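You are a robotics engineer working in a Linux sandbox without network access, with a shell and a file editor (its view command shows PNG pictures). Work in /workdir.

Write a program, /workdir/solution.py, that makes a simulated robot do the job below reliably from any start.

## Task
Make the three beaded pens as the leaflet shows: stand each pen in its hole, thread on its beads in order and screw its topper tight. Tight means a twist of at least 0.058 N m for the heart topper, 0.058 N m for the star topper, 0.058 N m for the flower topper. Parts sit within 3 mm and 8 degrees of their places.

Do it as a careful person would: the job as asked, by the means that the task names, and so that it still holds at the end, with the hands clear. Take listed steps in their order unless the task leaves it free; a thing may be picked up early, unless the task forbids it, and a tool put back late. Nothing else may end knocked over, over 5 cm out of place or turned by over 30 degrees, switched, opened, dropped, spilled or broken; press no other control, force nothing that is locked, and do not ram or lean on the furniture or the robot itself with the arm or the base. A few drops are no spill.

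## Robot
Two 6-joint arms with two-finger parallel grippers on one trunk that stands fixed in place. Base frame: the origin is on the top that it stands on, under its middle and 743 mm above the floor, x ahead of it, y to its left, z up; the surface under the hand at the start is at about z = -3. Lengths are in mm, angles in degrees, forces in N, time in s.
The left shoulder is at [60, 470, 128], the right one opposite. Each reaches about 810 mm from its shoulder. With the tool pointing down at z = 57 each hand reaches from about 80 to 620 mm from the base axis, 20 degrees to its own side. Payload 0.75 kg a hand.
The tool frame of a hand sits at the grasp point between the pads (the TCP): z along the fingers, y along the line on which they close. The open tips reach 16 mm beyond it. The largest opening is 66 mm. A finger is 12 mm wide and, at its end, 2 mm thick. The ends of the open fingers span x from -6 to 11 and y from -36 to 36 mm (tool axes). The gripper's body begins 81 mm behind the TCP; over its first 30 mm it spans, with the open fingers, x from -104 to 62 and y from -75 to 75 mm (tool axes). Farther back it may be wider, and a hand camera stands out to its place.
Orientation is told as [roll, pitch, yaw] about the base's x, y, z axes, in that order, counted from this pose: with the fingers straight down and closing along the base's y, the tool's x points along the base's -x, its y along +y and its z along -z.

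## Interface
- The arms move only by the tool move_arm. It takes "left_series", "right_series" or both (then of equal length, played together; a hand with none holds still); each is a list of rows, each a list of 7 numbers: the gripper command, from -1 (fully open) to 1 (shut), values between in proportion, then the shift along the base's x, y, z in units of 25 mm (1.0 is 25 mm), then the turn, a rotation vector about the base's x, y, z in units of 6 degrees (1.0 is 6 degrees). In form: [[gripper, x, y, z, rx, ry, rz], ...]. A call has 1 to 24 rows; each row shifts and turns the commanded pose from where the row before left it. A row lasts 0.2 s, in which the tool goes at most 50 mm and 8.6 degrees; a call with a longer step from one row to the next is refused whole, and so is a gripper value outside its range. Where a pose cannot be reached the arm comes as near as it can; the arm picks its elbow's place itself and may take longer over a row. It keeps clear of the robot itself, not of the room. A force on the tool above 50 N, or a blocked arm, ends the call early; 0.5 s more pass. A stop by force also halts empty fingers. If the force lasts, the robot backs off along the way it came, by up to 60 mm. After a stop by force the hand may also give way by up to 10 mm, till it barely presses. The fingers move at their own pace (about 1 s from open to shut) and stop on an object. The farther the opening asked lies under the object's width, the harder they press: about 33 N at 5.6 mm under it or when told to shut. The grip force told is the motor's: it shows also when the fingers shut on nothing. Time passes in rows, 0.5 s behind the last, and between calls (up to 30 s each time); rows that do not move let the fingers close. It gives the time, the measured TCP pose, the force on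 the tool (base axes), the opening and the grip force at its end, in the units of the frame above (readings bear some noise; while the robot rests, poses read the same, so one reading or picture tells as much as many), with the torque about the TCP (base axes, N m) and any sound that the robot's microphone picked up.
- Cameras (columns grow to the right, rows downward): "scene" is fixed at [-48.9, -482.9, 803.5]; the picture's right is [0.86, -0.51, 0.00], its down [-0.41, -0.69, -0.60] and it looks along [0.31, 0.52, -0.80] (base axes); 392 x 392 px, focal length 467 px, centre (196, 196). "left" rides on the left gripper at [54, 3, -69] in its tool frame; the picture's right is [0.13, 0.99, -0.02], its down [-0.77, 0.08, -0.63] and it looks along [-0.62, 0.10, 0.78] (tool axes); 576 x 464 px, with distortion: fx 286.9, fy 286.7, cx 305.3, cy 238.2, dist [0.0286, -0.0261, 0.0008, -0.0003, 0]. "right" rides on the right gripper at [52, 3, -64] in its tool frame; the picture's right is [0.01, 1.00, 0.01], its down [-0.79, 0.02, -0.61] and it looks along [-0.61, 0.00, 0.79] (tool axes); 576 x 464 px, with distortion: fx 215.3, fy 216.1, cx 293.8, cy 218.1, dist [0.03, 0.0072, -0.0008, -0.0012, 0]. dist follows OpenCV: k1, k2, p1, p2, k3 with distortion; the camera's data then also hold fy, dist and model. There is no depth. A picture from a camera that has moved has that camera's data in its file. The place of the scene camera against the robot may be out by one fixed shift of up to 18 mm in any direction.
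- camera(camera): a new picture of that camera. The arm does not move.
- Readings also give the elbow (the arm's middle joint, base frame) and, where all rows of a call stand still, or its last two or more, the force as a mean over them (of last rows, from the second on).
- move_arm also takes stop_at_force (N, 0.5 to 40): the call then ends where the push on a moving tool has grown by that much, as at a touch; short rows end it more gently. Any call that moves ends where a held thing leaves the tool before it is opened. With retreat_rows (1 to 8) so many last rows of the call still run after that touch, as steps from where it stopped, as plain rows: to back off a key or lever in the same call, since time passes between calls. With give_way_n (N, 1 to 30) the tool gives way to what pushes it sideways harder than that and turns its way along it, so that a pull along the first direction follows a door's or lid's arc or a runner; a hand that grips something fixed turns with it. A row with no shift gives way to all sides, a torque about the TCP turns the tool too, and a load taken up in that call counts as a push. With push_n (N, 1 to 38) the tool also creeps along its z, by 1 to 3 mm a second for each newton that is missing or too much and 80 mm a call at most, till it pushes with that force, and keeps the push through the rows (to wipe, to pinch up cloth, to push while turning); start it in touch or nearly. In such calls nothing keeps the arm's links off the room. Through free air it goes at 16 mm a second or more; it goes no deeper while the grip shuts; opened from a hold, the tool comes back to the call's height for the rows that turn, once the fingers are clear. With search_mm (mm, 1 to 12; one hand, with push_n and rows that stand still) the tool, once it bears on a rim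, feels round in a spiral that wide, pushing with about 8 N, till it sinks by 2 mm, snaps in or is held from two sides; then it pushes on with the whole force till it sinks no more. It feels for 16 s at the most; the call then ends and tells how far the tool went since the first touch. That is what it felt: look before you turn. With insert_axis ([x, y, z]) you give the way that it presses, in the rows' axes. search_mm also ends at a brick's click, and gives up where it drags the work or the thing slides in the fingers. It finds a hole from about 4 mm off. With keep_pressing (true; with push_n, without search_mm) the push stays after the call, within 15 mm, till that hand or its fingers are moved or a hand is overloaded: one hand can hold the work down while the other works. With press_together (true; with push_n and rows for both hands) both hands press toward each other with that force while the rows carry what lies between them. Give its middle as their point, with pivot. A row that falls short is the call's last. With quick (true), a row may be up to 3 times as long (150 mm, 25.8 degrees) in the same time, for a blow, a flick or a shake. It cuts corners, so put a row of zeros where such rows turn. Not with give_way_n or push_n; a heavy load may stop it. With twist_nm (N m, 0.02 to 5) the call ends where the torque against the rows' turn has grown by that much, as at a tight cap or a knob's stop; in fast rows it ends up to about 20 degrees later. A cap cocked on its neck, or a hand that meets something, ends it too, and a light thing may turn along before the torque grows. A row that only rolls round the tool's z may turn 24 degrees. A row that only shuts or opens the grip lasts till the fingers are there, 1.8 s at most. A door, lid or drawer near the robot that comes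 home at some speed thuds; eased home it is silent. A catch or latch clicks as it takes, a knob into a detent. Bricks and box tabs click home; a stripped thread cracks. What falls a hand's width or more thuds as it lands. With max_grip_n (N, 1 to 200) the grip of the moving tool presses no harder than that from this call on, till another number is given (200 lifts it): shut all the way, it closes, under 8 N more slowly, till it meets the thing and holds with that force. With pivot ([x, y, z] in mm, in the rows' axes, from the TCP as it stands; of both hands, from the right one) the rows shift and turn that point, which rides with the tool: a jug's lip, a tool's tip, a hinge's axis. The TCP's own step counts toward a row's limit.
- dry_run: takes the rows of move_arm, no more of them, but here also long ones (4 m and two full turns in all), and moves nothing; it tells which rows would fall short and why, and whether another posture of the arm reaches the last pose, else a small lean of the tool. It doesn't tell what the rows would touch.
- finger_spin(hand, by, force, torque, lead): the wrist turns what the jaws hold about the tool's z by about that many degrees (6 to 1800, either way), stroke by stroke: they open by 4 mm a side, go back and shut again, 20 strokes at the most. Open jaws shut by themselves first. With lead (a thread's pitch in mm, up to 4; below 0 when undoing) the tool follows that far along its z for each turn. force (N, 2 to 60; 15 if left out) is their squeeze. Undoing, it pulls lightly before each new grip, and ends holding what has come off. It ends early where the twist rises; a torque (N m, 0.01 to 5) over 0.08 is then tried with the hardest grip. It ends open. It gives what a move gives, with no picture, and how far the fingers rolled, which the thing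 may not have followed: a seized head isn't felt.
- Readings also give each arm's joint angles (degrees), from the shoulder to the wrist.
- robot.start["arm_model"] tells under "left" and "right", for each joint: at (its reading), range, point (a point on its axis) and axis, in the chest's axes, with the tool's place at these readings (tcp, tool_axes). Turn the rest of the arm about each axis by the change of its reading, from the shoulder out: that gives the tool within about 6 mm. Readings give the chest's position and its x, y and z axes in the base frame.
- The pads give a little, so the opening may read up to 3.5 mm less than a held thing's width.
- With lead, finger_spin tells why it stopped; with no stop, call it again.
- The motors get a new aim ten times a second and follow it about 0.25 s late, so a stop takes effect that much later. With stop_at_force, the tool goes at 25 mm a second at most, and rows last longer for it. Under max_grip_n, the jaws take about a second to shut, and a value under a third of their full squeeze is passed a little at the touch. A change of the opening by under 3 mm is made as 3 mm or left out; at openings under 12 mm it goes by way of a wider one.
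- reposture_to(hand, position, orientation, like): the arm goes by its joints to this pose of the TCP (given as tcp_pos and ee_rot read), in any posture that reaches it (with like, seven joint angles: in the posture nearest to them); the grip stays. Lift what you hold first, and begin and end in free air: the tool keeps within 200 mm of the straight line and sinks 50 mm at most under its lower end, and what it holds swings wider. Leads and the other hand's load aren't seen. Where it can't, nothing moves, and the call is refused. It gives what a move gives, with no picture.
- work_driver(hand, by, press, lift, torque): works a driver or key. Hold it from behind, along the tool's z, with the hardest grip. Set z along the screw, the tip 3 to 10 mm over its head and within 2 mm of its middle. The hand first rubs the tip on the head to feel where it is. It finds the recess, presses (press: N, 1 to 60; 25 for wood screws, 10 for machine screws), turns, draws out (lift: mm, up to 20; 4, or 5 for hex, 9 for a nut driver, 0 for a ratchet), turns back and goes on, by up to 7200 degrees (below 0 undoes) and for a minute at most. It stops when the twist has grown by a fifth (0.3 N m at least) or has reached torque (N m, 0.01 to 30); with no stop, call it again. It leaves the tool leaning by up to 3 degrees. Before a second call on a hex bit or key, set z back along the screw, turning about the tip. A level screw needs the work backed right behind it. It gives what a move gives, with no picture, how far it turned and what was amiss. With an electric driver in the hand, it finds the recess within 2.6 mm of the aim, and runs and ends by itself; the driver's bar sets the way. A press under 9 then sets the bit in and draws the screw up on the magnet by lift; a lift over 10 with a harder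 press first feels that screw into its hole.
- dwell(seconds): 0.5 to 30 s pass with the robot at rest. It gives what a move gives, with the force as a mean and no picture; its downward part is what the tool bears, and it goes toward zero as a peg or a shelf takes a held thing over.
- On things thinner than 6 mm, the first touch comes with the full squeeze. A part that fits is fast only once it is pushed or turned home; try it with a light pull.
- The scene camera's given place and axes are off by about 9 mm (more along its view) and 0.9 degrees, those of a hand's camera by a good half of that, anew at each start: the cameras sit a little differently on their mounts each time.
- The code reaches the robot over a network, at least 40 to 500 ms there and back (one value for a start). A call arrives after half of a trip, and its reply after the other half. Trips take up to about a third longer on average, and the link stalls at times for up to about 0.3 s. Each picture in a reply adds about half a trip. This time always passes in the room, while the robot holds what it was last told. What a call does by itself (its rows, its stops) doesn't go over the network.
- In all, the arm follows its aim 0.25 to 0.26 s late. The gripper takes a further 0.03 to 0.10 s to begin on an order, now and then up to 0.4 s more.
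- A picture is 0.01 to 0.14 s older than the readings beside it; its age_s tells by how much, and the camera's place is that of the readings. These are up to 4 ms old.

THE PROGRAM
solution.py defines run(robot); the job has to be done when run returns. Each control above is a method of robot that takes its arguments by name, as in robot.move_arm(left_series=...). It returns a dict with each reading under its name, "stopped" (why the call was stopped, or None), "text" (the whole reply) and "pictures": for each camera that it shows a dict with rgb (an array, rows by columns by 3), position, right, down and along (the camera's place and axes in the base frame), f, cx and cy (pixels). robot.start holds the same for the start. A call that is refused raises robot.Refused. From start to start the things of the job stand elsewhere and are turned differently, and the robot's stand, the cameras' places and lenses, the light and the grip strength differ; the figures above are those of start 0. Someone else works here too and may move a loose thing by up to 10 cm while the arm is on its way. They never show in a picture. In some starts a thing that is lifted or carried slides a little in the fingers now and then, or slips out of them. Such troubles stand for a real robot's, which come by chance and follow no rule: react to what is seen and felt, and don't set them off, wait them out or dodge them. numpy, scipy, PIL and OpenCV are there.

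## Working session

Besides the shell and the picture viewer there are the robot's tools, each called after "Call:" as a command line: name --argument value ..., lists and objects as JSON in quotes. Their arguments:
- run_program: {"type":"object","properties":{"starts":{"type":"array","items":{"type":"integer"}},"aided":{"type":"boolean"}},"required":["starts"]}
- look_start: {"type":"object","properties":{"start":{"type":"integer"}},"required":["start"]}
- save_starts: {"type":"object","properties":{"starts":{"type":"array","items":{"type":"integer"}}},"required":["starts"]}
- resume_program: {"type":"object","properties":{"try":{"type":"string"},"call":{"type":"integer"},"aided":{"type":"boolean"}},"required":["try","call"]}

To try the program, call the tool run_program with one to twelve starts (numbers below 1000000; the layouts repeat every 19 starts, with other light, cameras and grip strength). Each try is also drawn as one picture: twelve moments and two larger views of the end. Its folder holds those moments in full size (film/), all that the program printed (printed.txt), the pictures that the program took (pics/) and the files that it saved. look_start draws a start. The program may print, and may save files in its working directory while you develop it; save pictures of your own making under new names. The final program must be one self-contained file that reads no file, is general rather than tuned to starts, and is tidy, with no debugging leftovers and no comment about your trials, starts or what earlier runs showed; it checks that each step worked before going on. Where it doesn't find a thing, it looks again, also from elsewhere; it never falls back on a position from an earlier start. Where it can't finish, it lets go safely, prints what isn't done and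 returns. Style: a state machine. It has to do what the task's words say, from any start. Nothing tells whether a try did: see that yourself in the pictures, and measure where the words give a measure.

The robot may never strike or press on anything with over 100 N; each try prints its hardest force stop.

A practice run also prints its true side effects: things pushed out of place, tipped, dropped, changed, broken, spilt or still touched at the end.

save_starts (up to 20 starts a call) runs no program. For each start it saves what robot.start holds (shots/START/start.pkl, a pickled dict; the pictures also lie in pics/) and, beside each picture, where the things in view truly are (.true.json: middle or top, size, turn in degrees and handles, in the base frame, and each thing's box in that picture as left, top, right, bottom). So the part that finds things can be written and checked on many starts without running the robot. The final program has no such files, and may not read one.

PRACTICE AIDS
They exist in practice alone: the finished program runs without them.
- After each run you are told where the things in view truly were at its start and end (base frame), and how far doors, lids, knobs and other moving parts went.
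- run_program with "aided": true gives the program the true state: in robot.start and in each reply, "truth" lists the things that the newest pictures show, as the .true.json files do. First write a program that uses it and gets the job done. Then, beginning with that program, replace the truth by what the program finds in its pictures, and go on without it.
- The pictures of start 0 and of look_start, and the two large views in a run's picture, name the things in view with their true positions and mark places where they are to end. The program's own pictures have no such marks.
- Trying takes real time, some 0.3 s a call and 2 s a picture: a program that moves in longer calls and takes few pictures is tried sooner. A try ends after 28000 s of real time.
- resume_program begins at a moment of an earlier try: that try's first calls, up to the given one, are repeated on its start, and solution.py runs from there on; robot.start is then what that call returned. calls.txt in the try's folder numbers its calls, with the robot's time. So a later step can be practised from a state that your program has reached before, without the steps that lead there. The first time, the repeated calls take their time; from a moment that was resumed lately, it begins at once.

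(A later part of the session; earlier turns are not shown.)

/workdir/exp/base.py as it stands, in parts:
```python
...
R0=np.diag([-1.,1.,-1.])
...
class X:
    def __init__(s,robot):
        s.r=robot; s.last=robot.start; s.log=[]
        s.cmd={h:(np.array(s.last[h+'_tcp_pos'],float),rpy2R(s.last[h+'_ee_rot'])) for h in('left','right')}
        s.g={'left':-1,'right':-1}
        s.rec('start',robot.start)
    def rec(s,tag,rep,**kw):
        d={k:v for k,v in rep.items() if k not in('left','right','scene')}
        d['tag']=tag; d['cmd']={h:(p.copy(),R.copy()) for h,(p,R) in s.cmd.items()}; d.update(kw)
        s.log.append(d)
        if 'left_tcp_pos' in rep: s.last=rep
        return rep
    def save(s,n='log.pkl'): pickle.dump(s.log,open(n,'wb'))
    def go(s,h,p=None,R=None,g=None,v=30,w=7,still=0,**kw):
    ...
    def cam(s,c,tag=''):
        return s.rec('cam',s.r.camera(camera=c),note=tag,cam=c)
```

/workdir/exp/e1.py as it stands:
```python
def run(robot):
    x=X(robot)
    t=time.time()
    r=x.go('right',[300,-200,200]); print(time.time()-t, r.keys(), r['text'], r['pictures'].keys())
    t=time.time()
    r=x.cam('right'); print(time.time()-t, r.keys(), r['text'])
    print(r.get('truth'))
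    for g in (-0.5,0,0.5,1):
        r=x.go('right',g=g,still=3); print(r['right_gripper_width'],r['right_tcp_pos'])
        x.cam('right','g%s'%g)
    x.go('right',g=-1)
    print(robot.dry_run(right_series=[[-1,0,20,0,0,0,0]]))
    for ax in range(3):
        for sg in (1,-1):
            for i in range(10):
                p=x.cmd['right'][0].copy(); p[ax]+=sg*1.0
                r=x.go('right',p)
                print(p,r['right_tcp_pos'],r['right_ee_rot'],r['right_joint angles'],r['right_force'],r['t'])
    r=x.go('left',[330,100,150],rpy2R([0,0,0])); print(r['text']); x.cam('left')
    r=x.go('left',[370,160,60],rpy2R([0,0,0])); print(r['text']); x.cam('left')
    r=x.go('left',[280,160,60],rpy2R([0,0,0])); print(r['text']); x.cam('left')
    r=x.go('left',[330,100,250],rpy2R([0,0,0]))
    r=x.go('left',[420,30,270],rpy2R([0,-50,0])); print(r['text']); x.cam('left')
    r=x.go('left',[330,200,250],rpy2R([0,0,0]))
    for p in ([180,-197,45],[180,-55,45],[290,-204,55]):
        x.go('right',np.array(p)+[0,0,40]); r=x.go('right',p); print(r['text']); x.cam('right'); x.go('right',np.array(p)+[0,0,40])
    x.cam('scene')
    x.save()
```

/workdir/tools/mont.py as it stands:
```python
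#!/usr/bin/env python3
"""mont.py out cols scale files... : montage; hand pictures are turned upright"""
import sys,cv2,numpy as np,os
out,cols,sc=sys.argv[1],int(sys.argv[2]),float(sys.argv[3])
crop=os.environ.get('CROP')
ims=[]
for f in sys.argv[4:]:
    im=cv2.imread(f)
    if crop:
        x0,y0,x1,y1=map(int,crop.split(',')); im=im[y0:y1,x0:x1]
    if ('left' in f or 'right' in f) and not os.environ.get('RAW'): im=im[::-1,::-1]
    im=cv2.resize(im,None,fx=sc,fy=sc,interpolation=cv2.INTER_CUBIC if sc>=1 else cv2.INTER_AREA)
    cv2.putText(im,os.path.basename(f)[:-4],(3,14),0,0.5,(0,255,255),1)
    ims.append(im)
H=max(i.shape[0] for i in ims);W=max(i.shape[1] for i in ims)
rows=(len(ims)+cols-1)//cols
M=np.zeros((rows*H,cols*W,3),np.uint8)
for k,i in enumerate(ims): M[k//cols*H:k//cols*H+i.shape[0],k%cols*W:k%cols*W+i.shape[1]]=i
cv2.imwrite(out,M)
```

View /workdir/tmp/m.png

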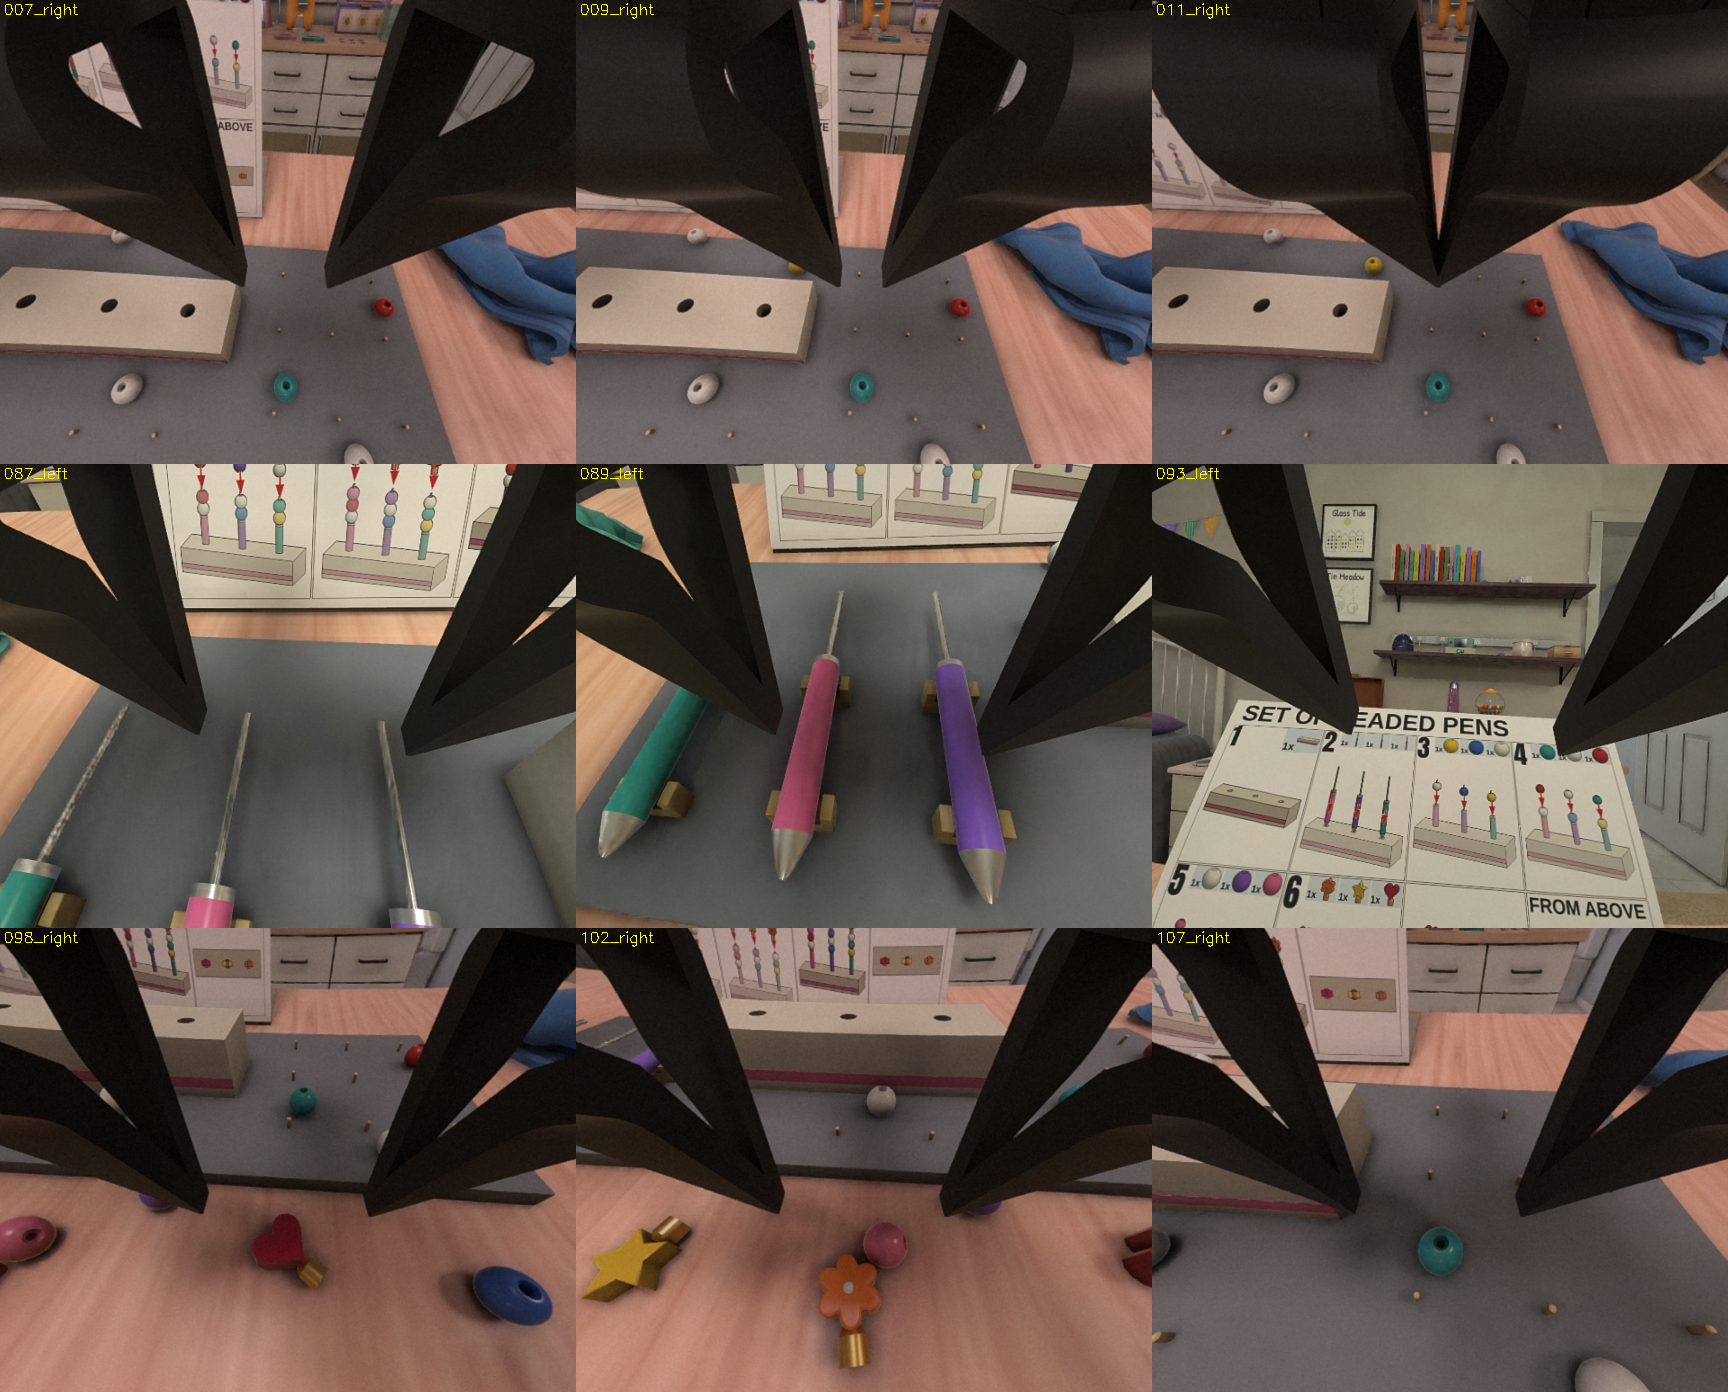

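```bash
cd /workdir && cat > exp/e2.py <<'EOF'
def lookR(az,tilt,roll=0):
    return Rot.from_euler('z',az,degrees=True).as_matrix()@Rot.from_euler('y',-tilt,degrees=True).as_matrix()@R0@Rot.from_euler('z',roll,degrees=True).as_matrix()
def run(robot):
    x=X(robot)
    rng=np.random.default_rng(1)
    x.go('left',[250,400,280],R0); x.go('right',[250,-400,280],R0)
    x.cam('scene')
    for h,sg in (('right',-1),('left',1)):
        for g in (-1,-0.5,0,0.5,1):
            x.go(h,[250,sg*300,150],lookR(-sg*30,-30),g=g,still=3); x.cam(h,'fingers')
        x.go(h,[250,sg*250,250],R0,g=-1)
        n=0
        while n<40:
            az=-sg*rng.uniform(-30,100); tilt=rng.uniform(-30,35); roll=rng.uniform(-20,20)
            R=Rot.from_euler('x',-sg*rng.uniform(-10,30),degrees=True).as_matrix()@lookR(az,tilt,roll)
            p=np.array([rng.uniform(130,400),sg*rng.uniform(-50,330),rng.uniform(110,280)])
            c=p+R@[53,0,-66]; al=R@[-.62,0,.78]
            d=np.array([380,0,50])-c; d/=np.linalg.norm(d)
            if d@al<0.8 or (R.T@d)[0]<-0.75: continue
            w=p-200*R[:,2]
            if np.linalg.norm(w-[60,sg*470,128])>585: continue
            x.go(h,p,R,still=2); x.cam(h,'cal'); n+=1
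        x.go(h,[250,sg*400,280],R0)
    x.save()
EOF
cat exp/base.py exp/e2.py > solution.py
```

```text
(no output)
```

Call:
run_program --starts '[0,3,10]' --aided true

```text
start 0: the program ran to its end; ended at 268 s after 187 calls; force stops 0; side effects: none; picture: runs/005_start0/film.png
truly, at the start (base frame, mm): pink pen middle [311.0, 182.0, 25.0], turned -92.0 degrees; white bead middle [230.0, -261.0, 20.0], turned -2.0 degrees; red bead middle [354.0, -315.0, 20.0], turned 25.0 degrees; pink bead middle [169.0, -64.0, 7.0], turned -93.0 degrees; purple pen middle [309.0, 126.0, 25.0], turned -92.0 degrees; blue bead middle [153.0, -289.0, 7.0], turned -149.0 degrees; white bead middle [441.0, 24.0, 20.0], turned 5.0 degrees; purple bead middle [198.0, -118.0, 7.0], turned 102.0 degrees; teal pen middle [313.0, 238.0, 25.0], turned -92.0 degrees; yellow bead middle [401.0, -120.0, 20.0], turned 160.0 degrees; teal bead middle [275.0, -204.0, 20.0], turned -23.0 degrees; white bead middle [272.0, -64.0, 20.0], turned -142.0 degrees; heart topper middle [165.0, -197.0, 4.0], turned 141.0 degrees; star topper middle [161.0, 51.0, 4.0], turned -112.0 degrees; flower topper middle [144.0, -48.0, 4.0], turned 99.0 degrees; pen stand middle [331.0, -37.0, 32.0], turned -92.0 degrees
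truly, at the end (base frame, mm): pink pen middle [311.0, 182.0, 25.0], turned -92.0 degrees; white bead middle [230.0, -261.0, 20.0], turned -2.0 degrees; red bead middle [354.0, -315.0, 20.0], turned 25.0 degrees; pink bead middle [169.0, -64.0, 7.0], turned -93.0 degrees; purple pen middle [309.0, 126.0, 25.0], turned -92.0 degrees; blue bead middle [153.0, -289.0, 7.0], turned -149.0 degrees; white bead middle [441.0, 24.0, 20.0], turned 5.0 degrees; purple bead middle [198.0, -118.0, 7.0], turned 102.0 degrees; teal pen middle [313.0, 238.0, 25.0], turned -92.0 degrees; yellow bead middle [401.0, -120.0, 20.0], turned 160.0 degrees; teal bead middle [275.0, -204.0, 20.0], turned -23.0 degrees; white bead middle [272.0, -64.0, 20.0], turned -142.0 degrees; heart topper middle [165.0, -197.0, 4.0], turned 141.0 degrees; star topper middle [161.0, 51.0, 4.0], turned -112.0 degrees; flower topper middle [144.0, -48.0, 4.0], turned 99.0 degrees; teal t-shirt middle [429.0, 469.0, 33.0], its own corners (two of the hem, then the upper outer ends) [[349.0, 477.0, -1.0], [425.0, 492.0, -1.0], [442.0, 371.0, -2.0], [371.0, 545.0, 0.0]], the middle of its top edge [519.0, 413.0, -1.0], 17% lying open

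start 3: the program ran to its end; ended at 330 s after 187 calls; force stops 0; side effects: none; picture: runs/005_start3/film.png
truly, at the start (base frame, mm): pink pen middle [269.0, 217.0, 22.0], turned -86.0 degrees; white bead middle [259.0, -255.0, 17.0], turned -111.0 degrees; red bead middle [441.0, -259.0, 17.0], turned -27.0 degrees; pink bead middle [301.0, -287.0, 17.0], turned -136.0 degrees; purple pen middle [273.0, 162.0, 22.0], turned -86.0 degrees; blue bead middle [177.0, -173.0, 4.0], turned 34.0 degrees; white bead middle [419.0, -172.0, 17.0], turned -22.0 degrees; purple bead middle [228.0, -31.0, 17.0], turned -77.0 degrees; teal pen middle [265.0, 272.0, 22.0], turned -86.0 degrees; yellow bead middle [442.0, -24.0, 4.0], turned 53.0 degrees; teal bead middle [186.0, -246.0, 4.0], turned -80.0 degrees; white bead middle [233.0, -108.0, 17.0], turned -60.0 degrees; heart topper middle [102.0, -80.0, 1.0], turned -143.0 degrees; star topper middle [226.0, 111.0, 14.0], turned -158.0 degrees; flower topper middle [187.0, -37.0, 1.0], turned 175.0 degrees; pen stand middle [313.0, 6.0, 29.0], turned -86.0 degrees
truly, at the end (base frame, mm): pink pen middle [269.0, 217.0, 22.0], turned -86.0 degrees; white bead middle [259.0, -255.0, 17.0], turned -111.0 degrees; red bead middle [441.0, -259.0, 17.0], turned -27.0 degrees; pink bead middle [301.0, -287.0, 17.0], turned -136.0 degrees; purple pen middle [273.0, 162.0, 22.0], turned -86.0 degrees; blue bead middle [177.0, -173.0, 4.0], turned 34.0 degrees; white bead middle [419.0, -172.0, 17.0], turned -22.0 degrees; purple bead middle [228.0, -31.0, 17.0], turned -77.0 degrees; teal pen middle [265.0, 272.0, 22.0], turned -86.0 degrees; yellow bead middle [442.0, -24.0, 4.0], turned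 53.0 degrees; teal bead middle [186.0, -246.0, 4.0], turned -80.0 degrees; white bead middle [233.0, -108.0, 17.0], turned -60.0 degrees; heart topper middle [102.0, -80.0, 1.0], turned -143.0 degrees; star topper middle [226.0, 111.0, 14.0], turned -158.0 degrees; flower topper middle [187.0, -37.0, 1.0], turned 175.0 degrees; teal t-shirt middle [354.0, 520.0, 30.0], its own corners (two of the hem, then the upper outer ends) [[274.0, 519.0, -3.0], [348.0, 543.0, -4.0], [378.0, 423.0, -4.0], [289.0, 589.0, -2.0]], the middle of its top edge [450.0, 474.0, -3.0], 17% lying open

start 10: the program ran to its end; ended at 308 s after 187 calls; force stops 0; side effects: none; picture: runs/005_start10/film.png
truly, at the start (base frame, mm): pink pen middle [330.0, 246.0, 22.0], turned -92.0 degrees; white bead middle [240.0, -238.0, 17.0], turned 31.0 degrees; pink bead middle [219.0, 3.0, 4.0], turned -84.0 degrees; teal pen middle [331.0, 300.0, 22.0], turned -92.0 degrees; blue bead middle [202.0, -101.0, 4.0], turned -137.0 degrees; white bead middle [441.0, 82.0, 17.0], turned -117.0 degrees; teal bead middle [347.0, -206.0, 17.0], turned -178.0 degrees; purple pen middle [328.0, 192.0, 22.0], turned -92.0 degrees; yellow bead middle [451.0, -89.0, 17.0], turned -116.0 degrees; purple bead middle [203.0, -162.0, 4.0], turned 164.0 degrees; white bead middle [321.0, -149.0, 17.0], turned -97.0 degrees; heart topper middle [342.0, -108.0, 14.0], turned -124.0 degrees; star topper middle [167.0, 134.0, 1.0], turned 77.0 degrees; flower topper middle [130.0, 41.0, 1.0], turned 61.0 degrees; pen stand middle [351.0, 34.0, 29.0], turned -92.0 degrees; pen kit board middle [351.0, 34.0, 8.0], turned -92.0 degrees
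truly, at the end (base frame, mm): pink pen middle [330.0, 246.0, 22.0], turned -92.0 degrees; white bead middle [240.0, -238.0, 17.0], turned 31.0 degrees; red bead middle [480.0, -273.0, 5.0], turned 51.0 degrees; pink bead middle [219.0, 3.0, 4.0], turned -84.0 degrees; teal pen middle [331.0, 300.0, 22.0], turned -92.0 degrees; blue bead middle [202.0, -101.0, 4.0], turned -137.0 degrees; white bead middle [441.0, 82.0, 17.0], turned -117.0 degrees; teal bead middle [347.0, -206.0, 17.0], turned -178.0 degrees; purple pen middle [328.0, 192.0, 22.0], turned -92.0 degrees; yellow bead middle [451.0, -89.0, 17.0], turned -116.0 degrees; purple bead middle [203.0, -162.0, 4.0], turned 164.0 degrees; white bead middle [321.0, -149.0, 17.0], turned -97.0 degrees; heart topper middle [342.0, -108.0, 14.0], turned -124.0 degrees; star topper middle [167.0, 134.0, 1.0], turned 77.0 degrees; flower topper middle [130.0, 41.0, 1.0], turned 61.0 degrees; blue towel middle [417.0, -455.0, 20.0], its own corners [[335.0, -401.0, -2.0], [397.0, -547.0, -2.0], [349.0, -539.0, 33.0], [528.0, -331.0, -2.0]], 25% lying open
```

```bash
cd /workdir; P=runs/005_start3/pics; tools/mont.py tmp/m.png 5 0.6 $(ls $P/*.png | awk 'NR%5==0' | head -20)
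```

```text
(no output)
```

View /workdir/tmp/m.png

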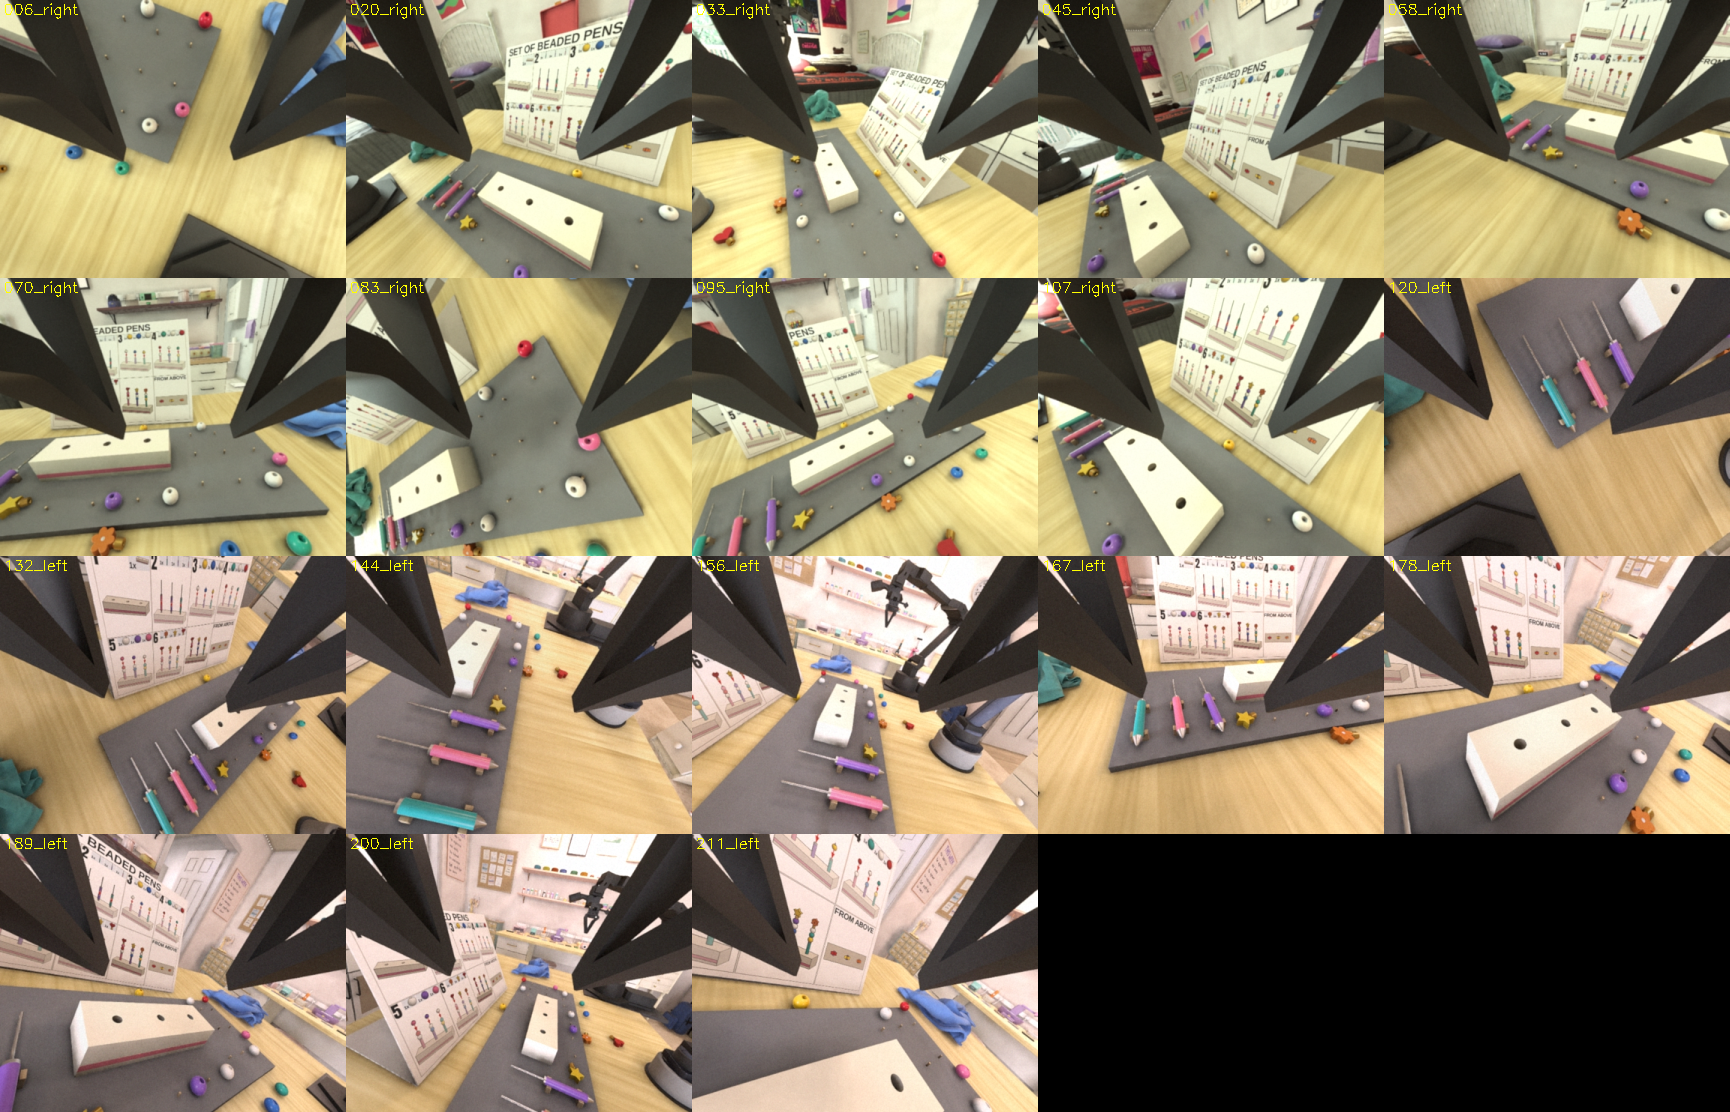

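```bash
cd /workdir && cat > tools/sfm.py <<'EOF'
import numpy as np, cv2, pickle, sys, time
from scipy.spatial.transform import Rotation as Rot
import scipy.sparse as sp
R0=np.diag([-1.,1.,-1.])
def rpy2R(r): return Rot.from_euler('xyz',r,degrees=True).as_matrix()@R0
def Kof(p): return np.array([[p['f'],0,p['cx']],[0,p.get('fy',p['f']),p['cy']],[0,0,1.]]), np.array(p.get('dist',np.zeros(5)),float)
def pose(p):
    R=np.array([p['right'],p['down'],p['along']]).T
    return np.array(p['position'],float),Rot.from_matrix(R).as_matrix()
def load(run):
    log=pickle.load(open(run+'/log.pkl','rb')); V=[]; last=None
    for d in log:
        if 'left_tcp_pos' in d: last=d
        if d['tag']=='cam' and d['cam']!='scene':
            h=d['cam']; p=d['pictures'][h]
            V.append(dict(h=h,p=p,q=np.array(last[h+'_joint angles']),tcp=np.array(last[h+'_tcp_pos']),R=rpy2R(last[h+'_ee_rot']),note=d['note'],w=last[h+'_gripper_width'],cmd=d['cmd'][h],F=last[h+'_force'],M=last[h+'_moment'],truth=d.get('truth')))
    return log,V
def skew(v):
    S=np.zeros(v.shape[:-1]+(3,3)); S[...,0,1]=-v[...,2];S[...,0,2]=v[...,1];S[...,1,0]=v[...,2];S[...,1,2]=-v[...,0];S[...,2,0]=-v[...,1];S[...,2,1]=v[...,0]; return S
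def ba(C,R,X,ci,pi,uv,f,C0,Rp,wp=1/10.,wr=1/0.06,c=1.0,it=10):
    n=len(C);m=len(X)
    for _ in range(it):
        d=X[pi]-C[ci]; Y=np.einsum('nji,nj->ni',R[ci],d); z=np.maximum(Y[:,2],5)
        r=(Y[:,:2]/z[:,None]-uv)*f[ci,None]
        e=np.linalg.norm(r,axis=1); w=1/np.sqrt(1+(e/c)**2)/0.4*(Y[:,2]>5)
        A=np.zeros((len(z),2,3));A[:,0,0]=A[:,1,1]=1/z;A[:,:,2]=-Y[:,:2]/z[:,None]**2
        A=A@R[ci].transpose(0,2,1)*(f[ci]*w)[:,None,None]
        B=np.concatenate([-A,A@skew(d)],2); rw=r*w[:,None]
        Hp=np.zeros((m,3,3));np.add.at(Hp,pi,A.transpose(0,2,1)@A);Hp+=np.eye(3)*1e-7+1e-6*Hp*np.eye(3)
        gp=np.zeros((m,3));np.add.at(gp,pi,np.einsum('nij,ni->nj',A,rw))
        Hc=np.zeros((n,6,6));np.add.at(Hc,ci,B.transpose(0,2,1)@B)
        gc=np.zeros((n,6));np.add.at(gc,ci,np.einsum('nij,ni->nj',B,rw))
        W6=np.array([wp]*3+[wr]*3)**2
        Hc+=np.diag(W6); gc+=W6*np.hstack([C-C0,Rot.from_matrix(R@Rp.transpose(0,2,1)).as_rotvec()])
        E=B.transpose(0,2,1)@A
        rows=(ci[:,None,None]*6+np.arange(6)[None,:,None])+np.zeros((1,1,3),int); cols=(pi[:,None,None]*3+np.arange(3)[None,None,:])+np.zeros((1,6,1),int)
        Hi=np.linalg.inv(Hp)
        Es=sp.csr_matrix((E.ravel(),(rows.ravel(),cols.ravel())),shape=(6*n,3*m)); EH=sp.csr_matrix(((E@Hi[pi]).ravel(),(rows.ravel(),cols.ravel())),shape=(6*n,3*m))
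        S=sp.block_diag(Hc).toarray()-(EH@Es.T).toarray()
        dc=-np.linalg.solve(S,gc.ravel()-EH@gp.ravel())
        dp=-np.einsum('nij,nj->ni',Hi,gp+(Es.T@dc).reshape(-1,3)); dc=dc.reshape(-1,6)
        C=C+dc[:,:3];R=Rot.from_rotvec(dc[:,3:]).as_matrix()@R;X=X+dp
    return C,R,X,e,np.linalg.inv(S)
def tri(C,R,ci,pi,uv,m):
    d=np.einsum('nij,nj->ni',R[ci],np.c_[uv,np.ones(len(uv))]);d/=np.linalg.norm(d,axis=1)[:,None]
    P=np.eye(3)-d[:,:,None]*d[:,None,:]
    A=np.zeros((m,3,3));b=np.zeros((m,3));np.add.at(A,pi,P+1e-6*np.eye(3));np.add.at(b,pi,np.einsum('nij,nj->ni',P,C[ci])+1e-6*(C[ci]+500*d))
    return np.linalg.solve(A+1e-9*np.eye(3),b[...,None])[...,0]
def sfm(V):
    sift=cv2.SIFT_create(1500,contrastThreshold=0.02,enable_precise_upscale=True)
    for v in V:
        g=cv2.cvtColor(v['p']['rgb'],cv2.COLOR_RGB2GRAY)
        dark=cv2.morphologyEx((cv2.blur(g,(3,3))<60).astype(np.uint8),cv2.MORPH_OPEN,np.ones((15,15),np.uint8))
        k,d=sift.detectAndCompute(g,1-cv2.dilate(dark,np.ones((15,15),np.uint8)))
        K,D=Kof(v['p']); px=np.array([a.pt for a in k])+OFF
        v['uv']=cv2.undistortPointsIter(px[:,None],K,D,None,None,(3,30,1e-7))[:,0]; v['d']=np.sqrt(d/d.sum(1,keepdims=True)); v['C'],v['Rc']=pose(v['p'])
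    off=np.cumsum([0]+[len(v['uv']) for v in V]); ed=[]
    for i,a in enumerate(V):
        for j in range(i):
            b=V[j]
            if a['Rc'][:,2]@b['Rc'][:,2]<0.5 or np.linalg.norm(a['C']-b['C'])<MINB: continue
            S=a['d']@b['d'].T; j1=S.argmax(1); s1=S.max(1); mut=S.argmax(0)[j1]==np.arange(len(j1)); S[np.arange(len(j1)),j1]=0; s2=S.max(1)
            ok=np.where(mut&((1-s1)<0.6*(1-s2)))[0]
            if len(ok)<20: continue
            E,inl=cv2.findEssentialMat(a['uv'][ok],b['uv'][j1[ok]],np.eye(3),cv2.USAC_MAGSAC,0.999,1/250.)
            if E is None or inl.sum()<18: continue
            R1,R2,t=cv2.decomposeEssentialMat(E[:3]); Rr=b['Rc'].T@a['Rc']
            if min(Rot.from_matrix(Rx@Rr.T).magnitude() for Rx in(R1,R2))>np.radians(12): continue
            ok=ok[inl.ravel()>0]; ed.append(np.c_[off[i]+ok,off[j]+j1[ok]])
    ed=np.vstack(ed)
    from scipy.sparse.csgraph import connected_components
    _,lab=connected_components(sp.coo_matrix((np.ones(len(ed)),ed.T),shape=(off[-1],)*2),directed=False)
    ci=np.repeat(np.arange(len(V)),np.diff(off)); uv=np.vstack([v['uv'] for v in V])
    keep=np.bincount(lab)[lab]>=3; ci,uv=ci[keep],uv[keep]; _,pi=np.unique(lab[keep],return_inverse=True)
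    C0=np.array([v['C'] for v in V]);Rp=np.array([v['Rc'] for v in V]);f=np.array([v['p']['f'] for v in V]);C,R=C0,Rp
    for c in (20,8,3,1):
        X=tri(C,R,ci,pi,uv,pi.max()+1)
        C,R,X,e,cov=ba(C,R,X,ci,pi,uv,f,C0,Rp,c=c,it=6,wp=1/3.,wr=1/0.06)
    k=e<1.5;ci,pi,uv=ci[k],pi[k],uv[k]
    C,R,X,e,cov=ba(C,R,X,ci,pi,uv,f,C0,Rp,c=0.5,it=8,wp=1/3.,wr=1/0.06)
    print('obs',len(e),'inl',k.mean(),'med',np.median(e))
    nb=np.bincount(ci,minlength=len(V))
    for i,v in enumerate(V): v['Cs'],v['Rs'],v['n']=C[i],R[i],nb[i]; del v['d']
    return X[np.bincount(pi,minlength=len(X))>=4]
OFF=0.5;MINB=10
if __name__=='__main__':
    for run in sys.argv[1:]:
        t=time.time();log,V=load(run); V=[v for v in V if v['note']=='cal']; X=sfm(V); print(time.time()-t)
        pickle.dump((V,X,log[0]),open(run+'/sfm.pkl','wb'))
        for h in('left','right'):
            W=[v for v in V if v['h']==h and v['n']>40]
            dr=np.degrees([Rot.from_matrix(v['R'].T@v['Rs']@v['Rc'].T@v['R']).as_rotvec() for v in W]); dp=np.array([v['Cs']-v['C'] for v in W])
            print(h,len(W),'rot(tool)',dr.mean(0).round(2),dr.std(0).round(2),'pos',dp.mean(0).round(1),dp.std(0).round(1))
EOF
python3 tools/sfm.py runs/005_start0 runs/005_start3 runs/005_start10
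```

```text
obs 15313 inl 0.6964253229034019 med 0.23972501373570204
44.06386160850525
left 40 rot(tool) [-0.68  0.21  3.1 ] [1.08 1.37 0.73] pos [-0.8 -1.6  0.1] [2.2 3.2 1.5]
right 37 rot(tool) [ 0.58 -0.53 -0.62] [0.84 0.77 0.34] pos [1.  1.7 0.1] [1.6 2.6 2.2]
obs 20389 inl 0.6614007201479223 med 0.2696331463484252
58.37496757507324
left 40 rot(tool) [ 0.92 -0.48  2.84] [1.23 1.66 0.86] pos [ 0.4  0.2 -0.4] [3.7 3.  1.5]
right 40 rot(tool) [-1.4  -0.6   1.99] [0.85 1.13 0.36] pos [-0.4 -0.2  0.4] [2.3 2.3 1.8]
obs 13206 inl 0.760889605899977 med 0.2279702732664583
57.55149054527283
left 39 rot(tool) [-0.44  0.68 -0.51] [1.05 1.04 0.46] pos [ 0.5 -0.6  0.4] [1.7 1.8 1.2]
right 38 rot(tool) [ 1.81  0.07 -0.45] [1.04 1.47 0.59] pos [-0.4  0.6 -0.5] [1.4 1.6 1.6]
```

```bash
cd /workdir && cat > tools/kinfit.py <<'EOF'
import numpy as np,pickle,sys
from scipy.optimize import least_squares
from sfm import *
np.set_printoptions(suppress=True,linewidth=200,precision=2)
J=[0,1,3,4,5,6]
class Kin:
    def __init__(s,m,chest):
        s.at=np.radians(m['at'])[J];s.P=np.array(m['point'])[J]+chest;s.A=np.array(m['axis'])[J];s.A/=np.linalg.norm(s.A,axis=1)[:,None]
        s.tcp=np.array(m['tcp'])+chest;s.R=Rot.from_matrix(np.array(m['tool_axes']).T).as_matrix()
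    def fk(s,q):
        n=len(q);R=np.tile(np.eye(3),(n,1,1));t=np.zeros((n,3));P=[];A=[]
        for j in range(6):
            P.append(R@s.P[j]+t);A.append(R@s.A[j])
            Rj=Rot.from_rotvec(s.A[j]*(q[:,j]-s.at[j])[:,None]).as_matrix()
            t=t+np.einsum('nij,nj->ni',R,s.P[j]-Rj@s.P[j]);R=R@Rj
        return R@s.tcp+t,R@s.R,np.stack(P,1),np.stack(A,1)
    def tau(s,q):
        p,R,P,A=s.fk(q)
        com=[P[:,0],(P[:,1]*.3+P[:,2]*.7),(P[:,2]+P[:,3])/2,(P[:,3]+P[:,4])/2,(P[:,4]+P[:,5])/2,p+R@[-10,0,-100]]
        m=[.8,.8,.32,.41,.12,.6];T=np.zeros((len(q),6))
        for j in range(6):
            for k in range(j,6): T[:,j]+=(np.cross(com[k]-P[:,j],[0,0,-9.81*m[k]/1000])*A[:,j]).sum(1)
        return T
if __name__=='__main__':
  for run in sys.argv[1:]:
    V,X,st=pickle.load(open(run+'/sfm.pkl','rb'))
    for h in('left','right'):
        k=Kin(st['arm_model'][h],np.array(st['chest position']))
        W0=[v for v in V if v['h']==h]
        for i,v in enumerate(W0): v['dq']=(v['q']-W0[i-1]['q'])[J]*(i>0)
        W=[v for v in W0 if v['n']>100]
        q=np.radians([v['q'] for v in W])[:,J];T=k.tau(q);dq=np.array([v['dq'] for v in W])
        p,R,P,A=k.fk(q); 
        tp=np.array([v['tcp'] for v in W]);tR=np.array([v['R'] for v in W])
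        print(run,h,len(W),'fk-read',(p-tp).mean(0),(p-tp).std(0),np.degrees(Rot.from_matrix(R@tR.transpose(0,2,1)).magnitude()).max())
        cc=np.mean([v['R'].T@(v['C']-v['tcp']) for v in W],0);cR=Rot.from_matrix([v['R'].T@v['Rc'] for v in W]).mean().as_matrix()
        Cs=np.array([v['Cs'] for v in W]);Rs=np.array([v['Rs'] for v in W])
        for mode in range(4):
            def res(x,full=False):
                qq=q+np.radians(x[:6]+(x[6:12]*T if mode>0 else 0)+(x[25:31]*np.tanh(T/0.05) if mode>1 else 0)+(x[31:37]*np.sign(dq) if mode>2 else 0))
                p,R,P,A=k.fk(qq);C=p+R@(cc+x[12:15]);Rc=R@Rot.from_rotvec(np.radians(x[15:18])).as_matrix()@cR
                G=Rot.from_rotvec(np.radians(x[18:21])).as_matrix();c0=Cs.mean(0)
                dp=((Cs-c0)@G.T*(1+x[24]/100)+c0+x[21:24])-C;dr=Rot.from_matrix(G@Rs@Rc.transpose(0,2,1)).as_rotvec()
                if full:
                    Jm=np.concatenate([np.cross(A,C[:,None]-P),A],2).transpose(0,2,1)
                    return dp,np.degrees(dr),np.degrees(np.linalg.solve(Jm,np.c_[dp,dr][...,None])[...,0])
                return np.r_[dp.ravel()/.5,np.degrees(dr).ravel()/.1,x/10,x[15:18]/.5]
            s=least_squares(res,np.zeros(37),loss='soft_l1');x=s.x;dp,dr,dj=res(x,True)
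            print(' mode',mode,'res',dp.std(0),dr.std(0),'j',dj.std(0))
        print('  off',x[:6],'comp',x[6:12],'cam',x[12:18],'\n  G',x[18:25],'gplay',x[25:31],'dplay',x[31:37])
EOF
python3 tools/kinfit.py runs/005_start0 runs/005_start3 runs/005_start10
```

```text
runs/005_start0 left 34 fk-read [-0.03  0.04  0.08] [0.18 0.19 0.31] 0.15235512187514386
 mode 0 res [0.21 0.25 0.36] [0.05 0.05 0.05] j [0.07 0.06 0.08 0.06 0.08 0.11]
 mode 1 res [0.21 0.25 0.35] [0.05 0.05 0.05] j [0.07 0.06 0.08 0.06 0.08 0.11]
 mode 2 res [0.21 0.25 0.35] [0.05 0.05 0.05] j [0.07 0.06 0.08 0.06 0.08 0.11]
 mode 3 res [0.21 0.26 0.35] [0.05 0.05 0.05] j [0.07 0.06 0.08 0.06 0.08 0.1 ]
  off [ 1.04  0.01 -0.38 -2.47 -0.34 -1.44] comp [ 0.   -0.01  0.03 -0.05 -0.13  1.56] cam [ 0.22 -2.26  1.9   0.09  0.09  0.01] 
  G [-0.2  -0.53  0.05  1.25 -1.23  1.02 -1.61] gplay [-0.    0.02 -0.38 -0.    0.   -0.06] dplay [-0.    0.01  0.    0.01 -0.    0.01]
runs/005_start0 right 31 fk-read [0.02 0.01 0.12] [0.22 0.17 0.21] 0.1348177262895383
 mode 0 res [0.28 0.21 0.29] [0.05 0.05 0.05] j [0.06 0.06 0.07 0.07 0.08 0.09]
 mode 1 res [0.28 0.21 0.3 ] [0.04 0.05 0.05] j [0.06 0.06 0.07 0.07 0.08 0.1 ]
 mode 2 res [0.28 0.21 0.3 ] [0.04 0.05 0.05] j [0.06 0.06 0.07 0.07 0.08 0.1 ]
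 mode 3 res [0.28 0.21 0.3 ] [0.04 0.05 0.05] j [0.06 0.05 0.07 0.07 0.08 0.09]
  off [ 1.04  0.09 -0.14 -1.42 -1.06 -0.08] comp [-0.    0.    0.06 -0.02 -0.17 -0.04] cam [-6.07 -0.4   2.56  0.02  0.24  0.  ] 
  G [ 0.08 -0.16  0.88  2.86  4.66 -2.4  -1.52] gplay [-0.    0.09 -0.14  0.01  0.04 -0.06] dplay [-0.    0.01  0.    0.    0.    0.02]
runs/005_start3 left 38 fk-read [-0.16 -0.09 -0.37] [0.21 0.21 0.25] 0.13915791345054082
 mode 0 res [0.31 0.23 0.24] [0.03 0.05 0.05] j [0.09 0.06 0.07 0.08 0.07 0.13]
 mode 1 res [0.3  0.23 0.22] [0.03 0.05 0.05] j [0.09 0.05 0.07 0.08 0.07 0.13]
 mode 2 res [0.3  0.23 0.22] [0.04 0.05 0.05] j [0.09 0.05 0.07 0.08 0.07 0.13]
 mode 3 res [0.3  0.22 0.21] [0.03 0.05 0.04] j [0.09 0.05 0.07 0.09 0.07 0.13]
  off [-0.41 -0.15  0.02  2.71  0.63 -5.17] comp [-0.    0.   -0.13  0.06  0.08 -0.36] cam [ 3.81  2.45  5.22 -0.01  0.03  0.01] 
  G [-0.06 -0.11 -1.42 -0.08  0.54 -2.55  0.28] gplay [ 0.   -0.01  0.02 -0.05  0.02  0.02] dplay [ 0.01  0.    0.   -0.02  0.01 -0.01]
runs/005_start3 right 37 fk-read [-0.13 -0.08 -0.14] [0.21 0.18 0.3 ] 0.1610798346161106
 mode 0 res [0.22 0.27 0.31] [0.05 0.04 0.04] j [0.05 0.06 0.07 0.05 0.07 0.07]
 mode 1 res [0.22 0.27 0.3 ] [0.05 0.04 0.04] j [0.05 0.06 0.07 0.04 0.07 0.07]
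 mode 2 res [0.21 0.27 0.3 ] [0.05 0.04 0.04] j [0.05 0.06 0.07 0.05 0.07 0.07]
 mode 3 res [0.21 0.26 0.31] [0.05 0.04 0.04] j [0.05 0.05 0.07 0.04 0.07 0.07]
  off [-0.83 -0.24 -0.14  0.83 -1.09  2.35] comp [-0.    0.    0.02  0.04 -0.07  0.05] cam [2.25 1.81 5.12 0.01 0.05 0.  ] 
  G [-0.27 -0.5  -1.57  1.63  3.46 -0.92  0.27] gplay [-0.   -0.24 -0.14  0.03  0.01 -0.  ] dplay [ 0.   -0.02 -0.    0.01  0.01 -0.  ]
runs/005_start10 left 31 fk-read [ 0.09  0.11 -0.23] [0.19 0.19 0.29] 0.17964359945715372
 mode 0 res [0.39 0.27 0.42] [0.05 0.06 0.05] j [0.09 0.06 0.12 0.08 0.09 0.11]
 mode 1 res [0.39 0.28 0.42] [0.05 0.06 0.05] j [0.09 0.06 0.11 0.08 0.09 0.11]
 mode 2 res [0.39 0.29 0.41] [0.05 0.06 0.05] j [0.09 0.06 0.11 0.07 0.09 0.11]
 mode 3 res [0.39 0.28 0.41] [0.05 0.06 0.05] j [0.09 0.06 0.11 0.08 0.09 0.11]
  off [ 0.24 -0.06  0.16 -1.65  1.09  1.31] comp [-0.   -0.01 -0.03 -0.17 -0.01 -1.87] cam [ 1.18 -1.24  0.43  0.01 -0.32 -0.  ] 
  G [ 0.01 -0.32  0.2  -3.19  3.88 -1.96 -0.44] gplay [ 0.   -0.06  0.16  0.05 -0.01  0.17] dplay [ 0.    0.01  0.01  0.02 -0.01 -0.01]
runs/005_start10 right 30 fk-read [ 0.12 -0.04 -0.23] [0.23 0.16 0.28] 0.14977926520769208
 mode 0 res [0.25 0.21 0.35] [0.06 0.05 0.05] j [0.05 0.05 0.08 0.04 0.08 0.08]
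 mode 1 res [0.24 0.22 0.34] [0.06 0.05 0.05] j [0.05 0.06 0.08 0.04 0.08 0.08]
 mode 2 res [0.24 0.21 0.34] [0.06 0.04 0.05] j [0.05 0.06 0.08 0.04 0.08 0.08]
 mode 3 res [0.24 0.21 0.34] [0.06 0.04 0.05] j [0.05 0.05 0.08 0.04 0.08 0.08]
  off [ 1.09  0.2   0.18 -2.22 -1.09  0.93] comp [-0.    0.   -0.04  0.19 -0.15  0.23] cam [-0.96 -0.85  2.82  0.53  0.6   0.  ] 
  G [ 0.25  0.18  0.27  1.46  2.63 -6.85 -0.5 ] gplay [ 0.    0.2   0.18 -0.03  0.08  0.14] dplay [0.   0.01 0.   0.   0.01 0.01]
```

```bash
cd /workdir && cat > tools/servo.py <<'EOF'
import numpy as np,pickle,sys
from sfm import *
from kinfit import Kin,J
np.set_printoptions(suppress=True,linewidth=200,precision=3)
def ikn(k,q,p,R):
    q=q.copy()
    for _ in range(8):
        pp,RR,P,A=k.fk(q);Jm=np.concatenate([np.cross(A,pp[:,None]-P),A],2).transpose(0,2,1)
        e=np.c_[p-pp,Rot.from_matrix(R@RR.transpose(0,2,1)).as_rotvec()]
        q+=np.linalg.solve(Jm,e[...,None])[...,0]
    return q,Jm
if __name__=='__main__':
  for run in sys.argv[1:]:
    log=pickle.load(open(run+'/log.pkl','rb'));st=log[0]
    for h in('left','right'):
        k=Kin(st['arm_model'][h],np.array(st['chest position']))
        L=[d for d in log if d['tag']=='move' and d['hand']==h]
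        if len(L)<20: continue
        q=np.radians([d[h+'_joint angles'] for d in L])[:,J]
        p=np.array([d[h+'_tcp_pos'] for d in L]);R=np.array([rpy2R(d[h+'_ee_rot']) for d in L])
        q,Jm=ikn(k,q,p,R)
        qc,_=ikn(k,q,np.array([d['cmd'][h][0] for d in L]),np.array([d['cmd'][h][1] for d in L]))
        W=np.array([np.r_[np.array(d[h+'_force'])/1000,d[h+'_moment']] for d in L])
        tf=np.einsum('nij,ni->nj',Jm,W);tg=k.tau(q);e=np.degrees(q-qc)
        print(run,h)
        for j in range(6):
            A=np.c_[tf[:,j],tg[:,j],np.ones(len(q))];c=np.linalg.lstsq(A,e[:,j],rcond=None)[0]
            print(' j',j,'coef',c,'res',(A@c-e[:,j]).std().round(3),'e',np.percentile(e[:,j],[0,20,80,100]),'tf',np.percentile(tf[:,j],[0,20,80,100]),'tg',tg[:,j].min().round(2),tg[:,j].max().round(2))
EOF
python3 tools/servo.py runs/004_start0 runs/005_start0 runs/005_start3
```

```text
runs/004_start0 right
 j 0 coef [0.26  0.    0.288] res 0.131 e [0.008 0.142 0.427 0.686] tf [-0.68  -0.238  0.278  0.798] tg 0.0 0.0
 j 1 coef [ 0.119 -0.027  0.567] res 0.607 e [-1.71   0.099  1.017  1.376] tf [-2.474 -0.28   2.123  3.245] tg 3.75 6.3
 j 2 coef [ 0.122 -0.877  3.369] res 0.193 e [-0.471 -0.127  0.73   1.564] tf [-5.091 -4.001  2.407  5.295] tg 2.81 3.45
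 j 3 coef [  0.118 -47.364   1.795] res 0.095 e [-0.874 -0.327 -0.264 -0.231] tf [-0.297 -0.066  0.241  0.592] tg 0.04 0.06
 j 4 coef [-0.062  7.942 -0.35 ] res 0.225 e [-0.848 -0.29   0.022  0.795] tf [-3.219 -2.497  0.386  2.832] tg -0.01 0.04
 j 5 coef [ 3.652 98.352  0.501] res 0.191 e [0.025 0.19  0.581 1.152] tf [-0.063 -0.032  0.039  0.108] tg -0.0 0.0
runs/005_start0 left
 j 0 coef [ 0.111  0.    -0.485] res 0.97 e [-1.962 -1.129  0.019  4.022] tf [-1.525 -0.423  0.773  1.772] tg 0.0 0.0
 j 1 coef [ 0.142 -0.104 -0.488] res 0.934 e [-2.362 -1.559  0.099  1.084] tf [-2.597 -0.151  1.318  3.276] tg -0.68 7.28
 j 2 coef [ 0.151  1.443 -5.044] res 0.842 e [-1.74  -0.746  0.882  3.282] tf [-5.203 -3.967  4.833  6.488] tg 2.99 3.83
 j 3 coef [ 0.361 -2.091  0.599] res 0.844 e [-2.028  0.386  1.401  2.348] tf [-0.856 -0.532  0.259  0.804] tg -0.39 0.35
 j 4 coef [-0.259 -1.475  1.711] res 1.021 e [-1.227  0.415  2.74   3.635] tf [-3.356 -2.225  2.681  4.591] tg -0.27 0.44
 j 5 coef [ 0.227 30.    -0.587] res 1.011 e [-2.633 -1.021  0.264  3.772] tf [-0.116 -0.041  0.048  0.136] tg -0.02 0.03
runs/005_start0 right
 j 0 coef [ 0.115  0.    -0.154] res 0.373 e [-1.037 -0.428  0.135  0.832] tf [-1.652 -0.67   0.494  1.864] tg 0.0 0.0
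 j 1 coef [ 0.02  -0.147  0.595] res 0.835 e [-1.182 -0.789  0.888  1.811] tf [-2.04  -0.247  1.645  3.042] tg 0.71 7.54
 j 2 coef [ 0.107  0.309 -0.646] res 0.47 e [-0.846  0.024  1.137  1.839] tf [-5.294 -3.93   5.218  6.276] tg 2.83 3.77
 j 3 coef [ 0.127 -1.31   0.147] res 0.54 e [-1.188 -0.329  0.754  1.204] tf [-0.702 -0.337  0.381  0.73 ] tg -0.44 0.37
 j 4 coef [-0.057 -0.694 -0.074] res 0.574 e [-1.339 -0.661  0.246  1.496] tf [-3.742 -2.5    3.11   4.074] tg -0.27 0.42
 j 5 coef [-2.975 11.594 -0.069] res 0.388 e [-0.671 -0.246  0.254  1.214] tf [-0.074 -0.039  0.029  0.089] tg -0.01 0.03
runs/005_start3 left
 j 0 coef [ 0.032  0.    -0.485] res 0.852 e [-2.207 -0.905 -0.01   3.111] tf [-1.861 -0.462  0.768  1.695] tg 0.0 0.0
 j 1 coef [ 0.164 -0.126 -0.372] res 0.977 e [-2.408 -1.596  0.332  1.204] tf [-2.508 -0.156  1.513  2.812] tg -0.68 7.29
 j 2 coef [ 0.16   1.418 -5.246] res 0.936 e [-2.869 -0.922  0.456  3.303] tf [-5.285 -3.678  4.772  6.519] tg 2.99 3.83
 j 3 coef [ 0.192 -1.649  0.672] res 0.797 e [-1.512  0.307  1.439  2.908] tf [-0.799 -0.497  0.248  0.739] tg -0.39 0.35
 j 4 coef [-0.245 -1.073  1.783] res 1.12 e [-1.839  0.348  2.932  3.701] tf [-3.422 -2.078  2.72   4.573] tg -0.27 0.44
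 j 5 coef [ 0.519 19.899 -0.491] res 0.908 e [-3.296 -0.958  0.224  2.592] tf [-0.117 -0.053  0.051  0.126] tg -0.02 0.03
runs/005_start3 right
 j 0 coef [ 0.042  0.    -0.349] res 0.355 e [-1.073 -0.625 -0.089  0.564] tf [-1.957 -0.472  0.72   1.557] tg 0.0 0.0
 j 1 coef [ 0.03  -0.194  0.775] res 0.823 e [-1.142 -0.901  0.928  1.891] tf [-2.394 -0.172  1.679  3.058] tg 0.7 7.51
 j 2 coef [ 0.135 -0.107  0.783] res 0.509 e [-1.185 -0.12   1.31   2.329] tf [-5.145 -4.035  5.404  6.649] tg 2.83 3.77
 j 3 coef [-0.013 -0.322  0.388] res 0.519 e [-0.789 -0.025  0.849  1.583] tf [-0.969 -0.243  0.409  1.012] tg -0.44 0.36
 j 4 coef [-0.063  0.162  0.055] res 0.724 e [-1.127 -0.596  0.49   2.106] tf [-3.4   -2.563  3.48   4.45 ] tg -0.27 0.42
 j 5 coef [-0.375  9.016 -0.257] res 0.501 e [-1.551 -0.579  0.205  0.852] tf [-0.084 -0.059  0.032  0.068] tg -0.01 0.03
```

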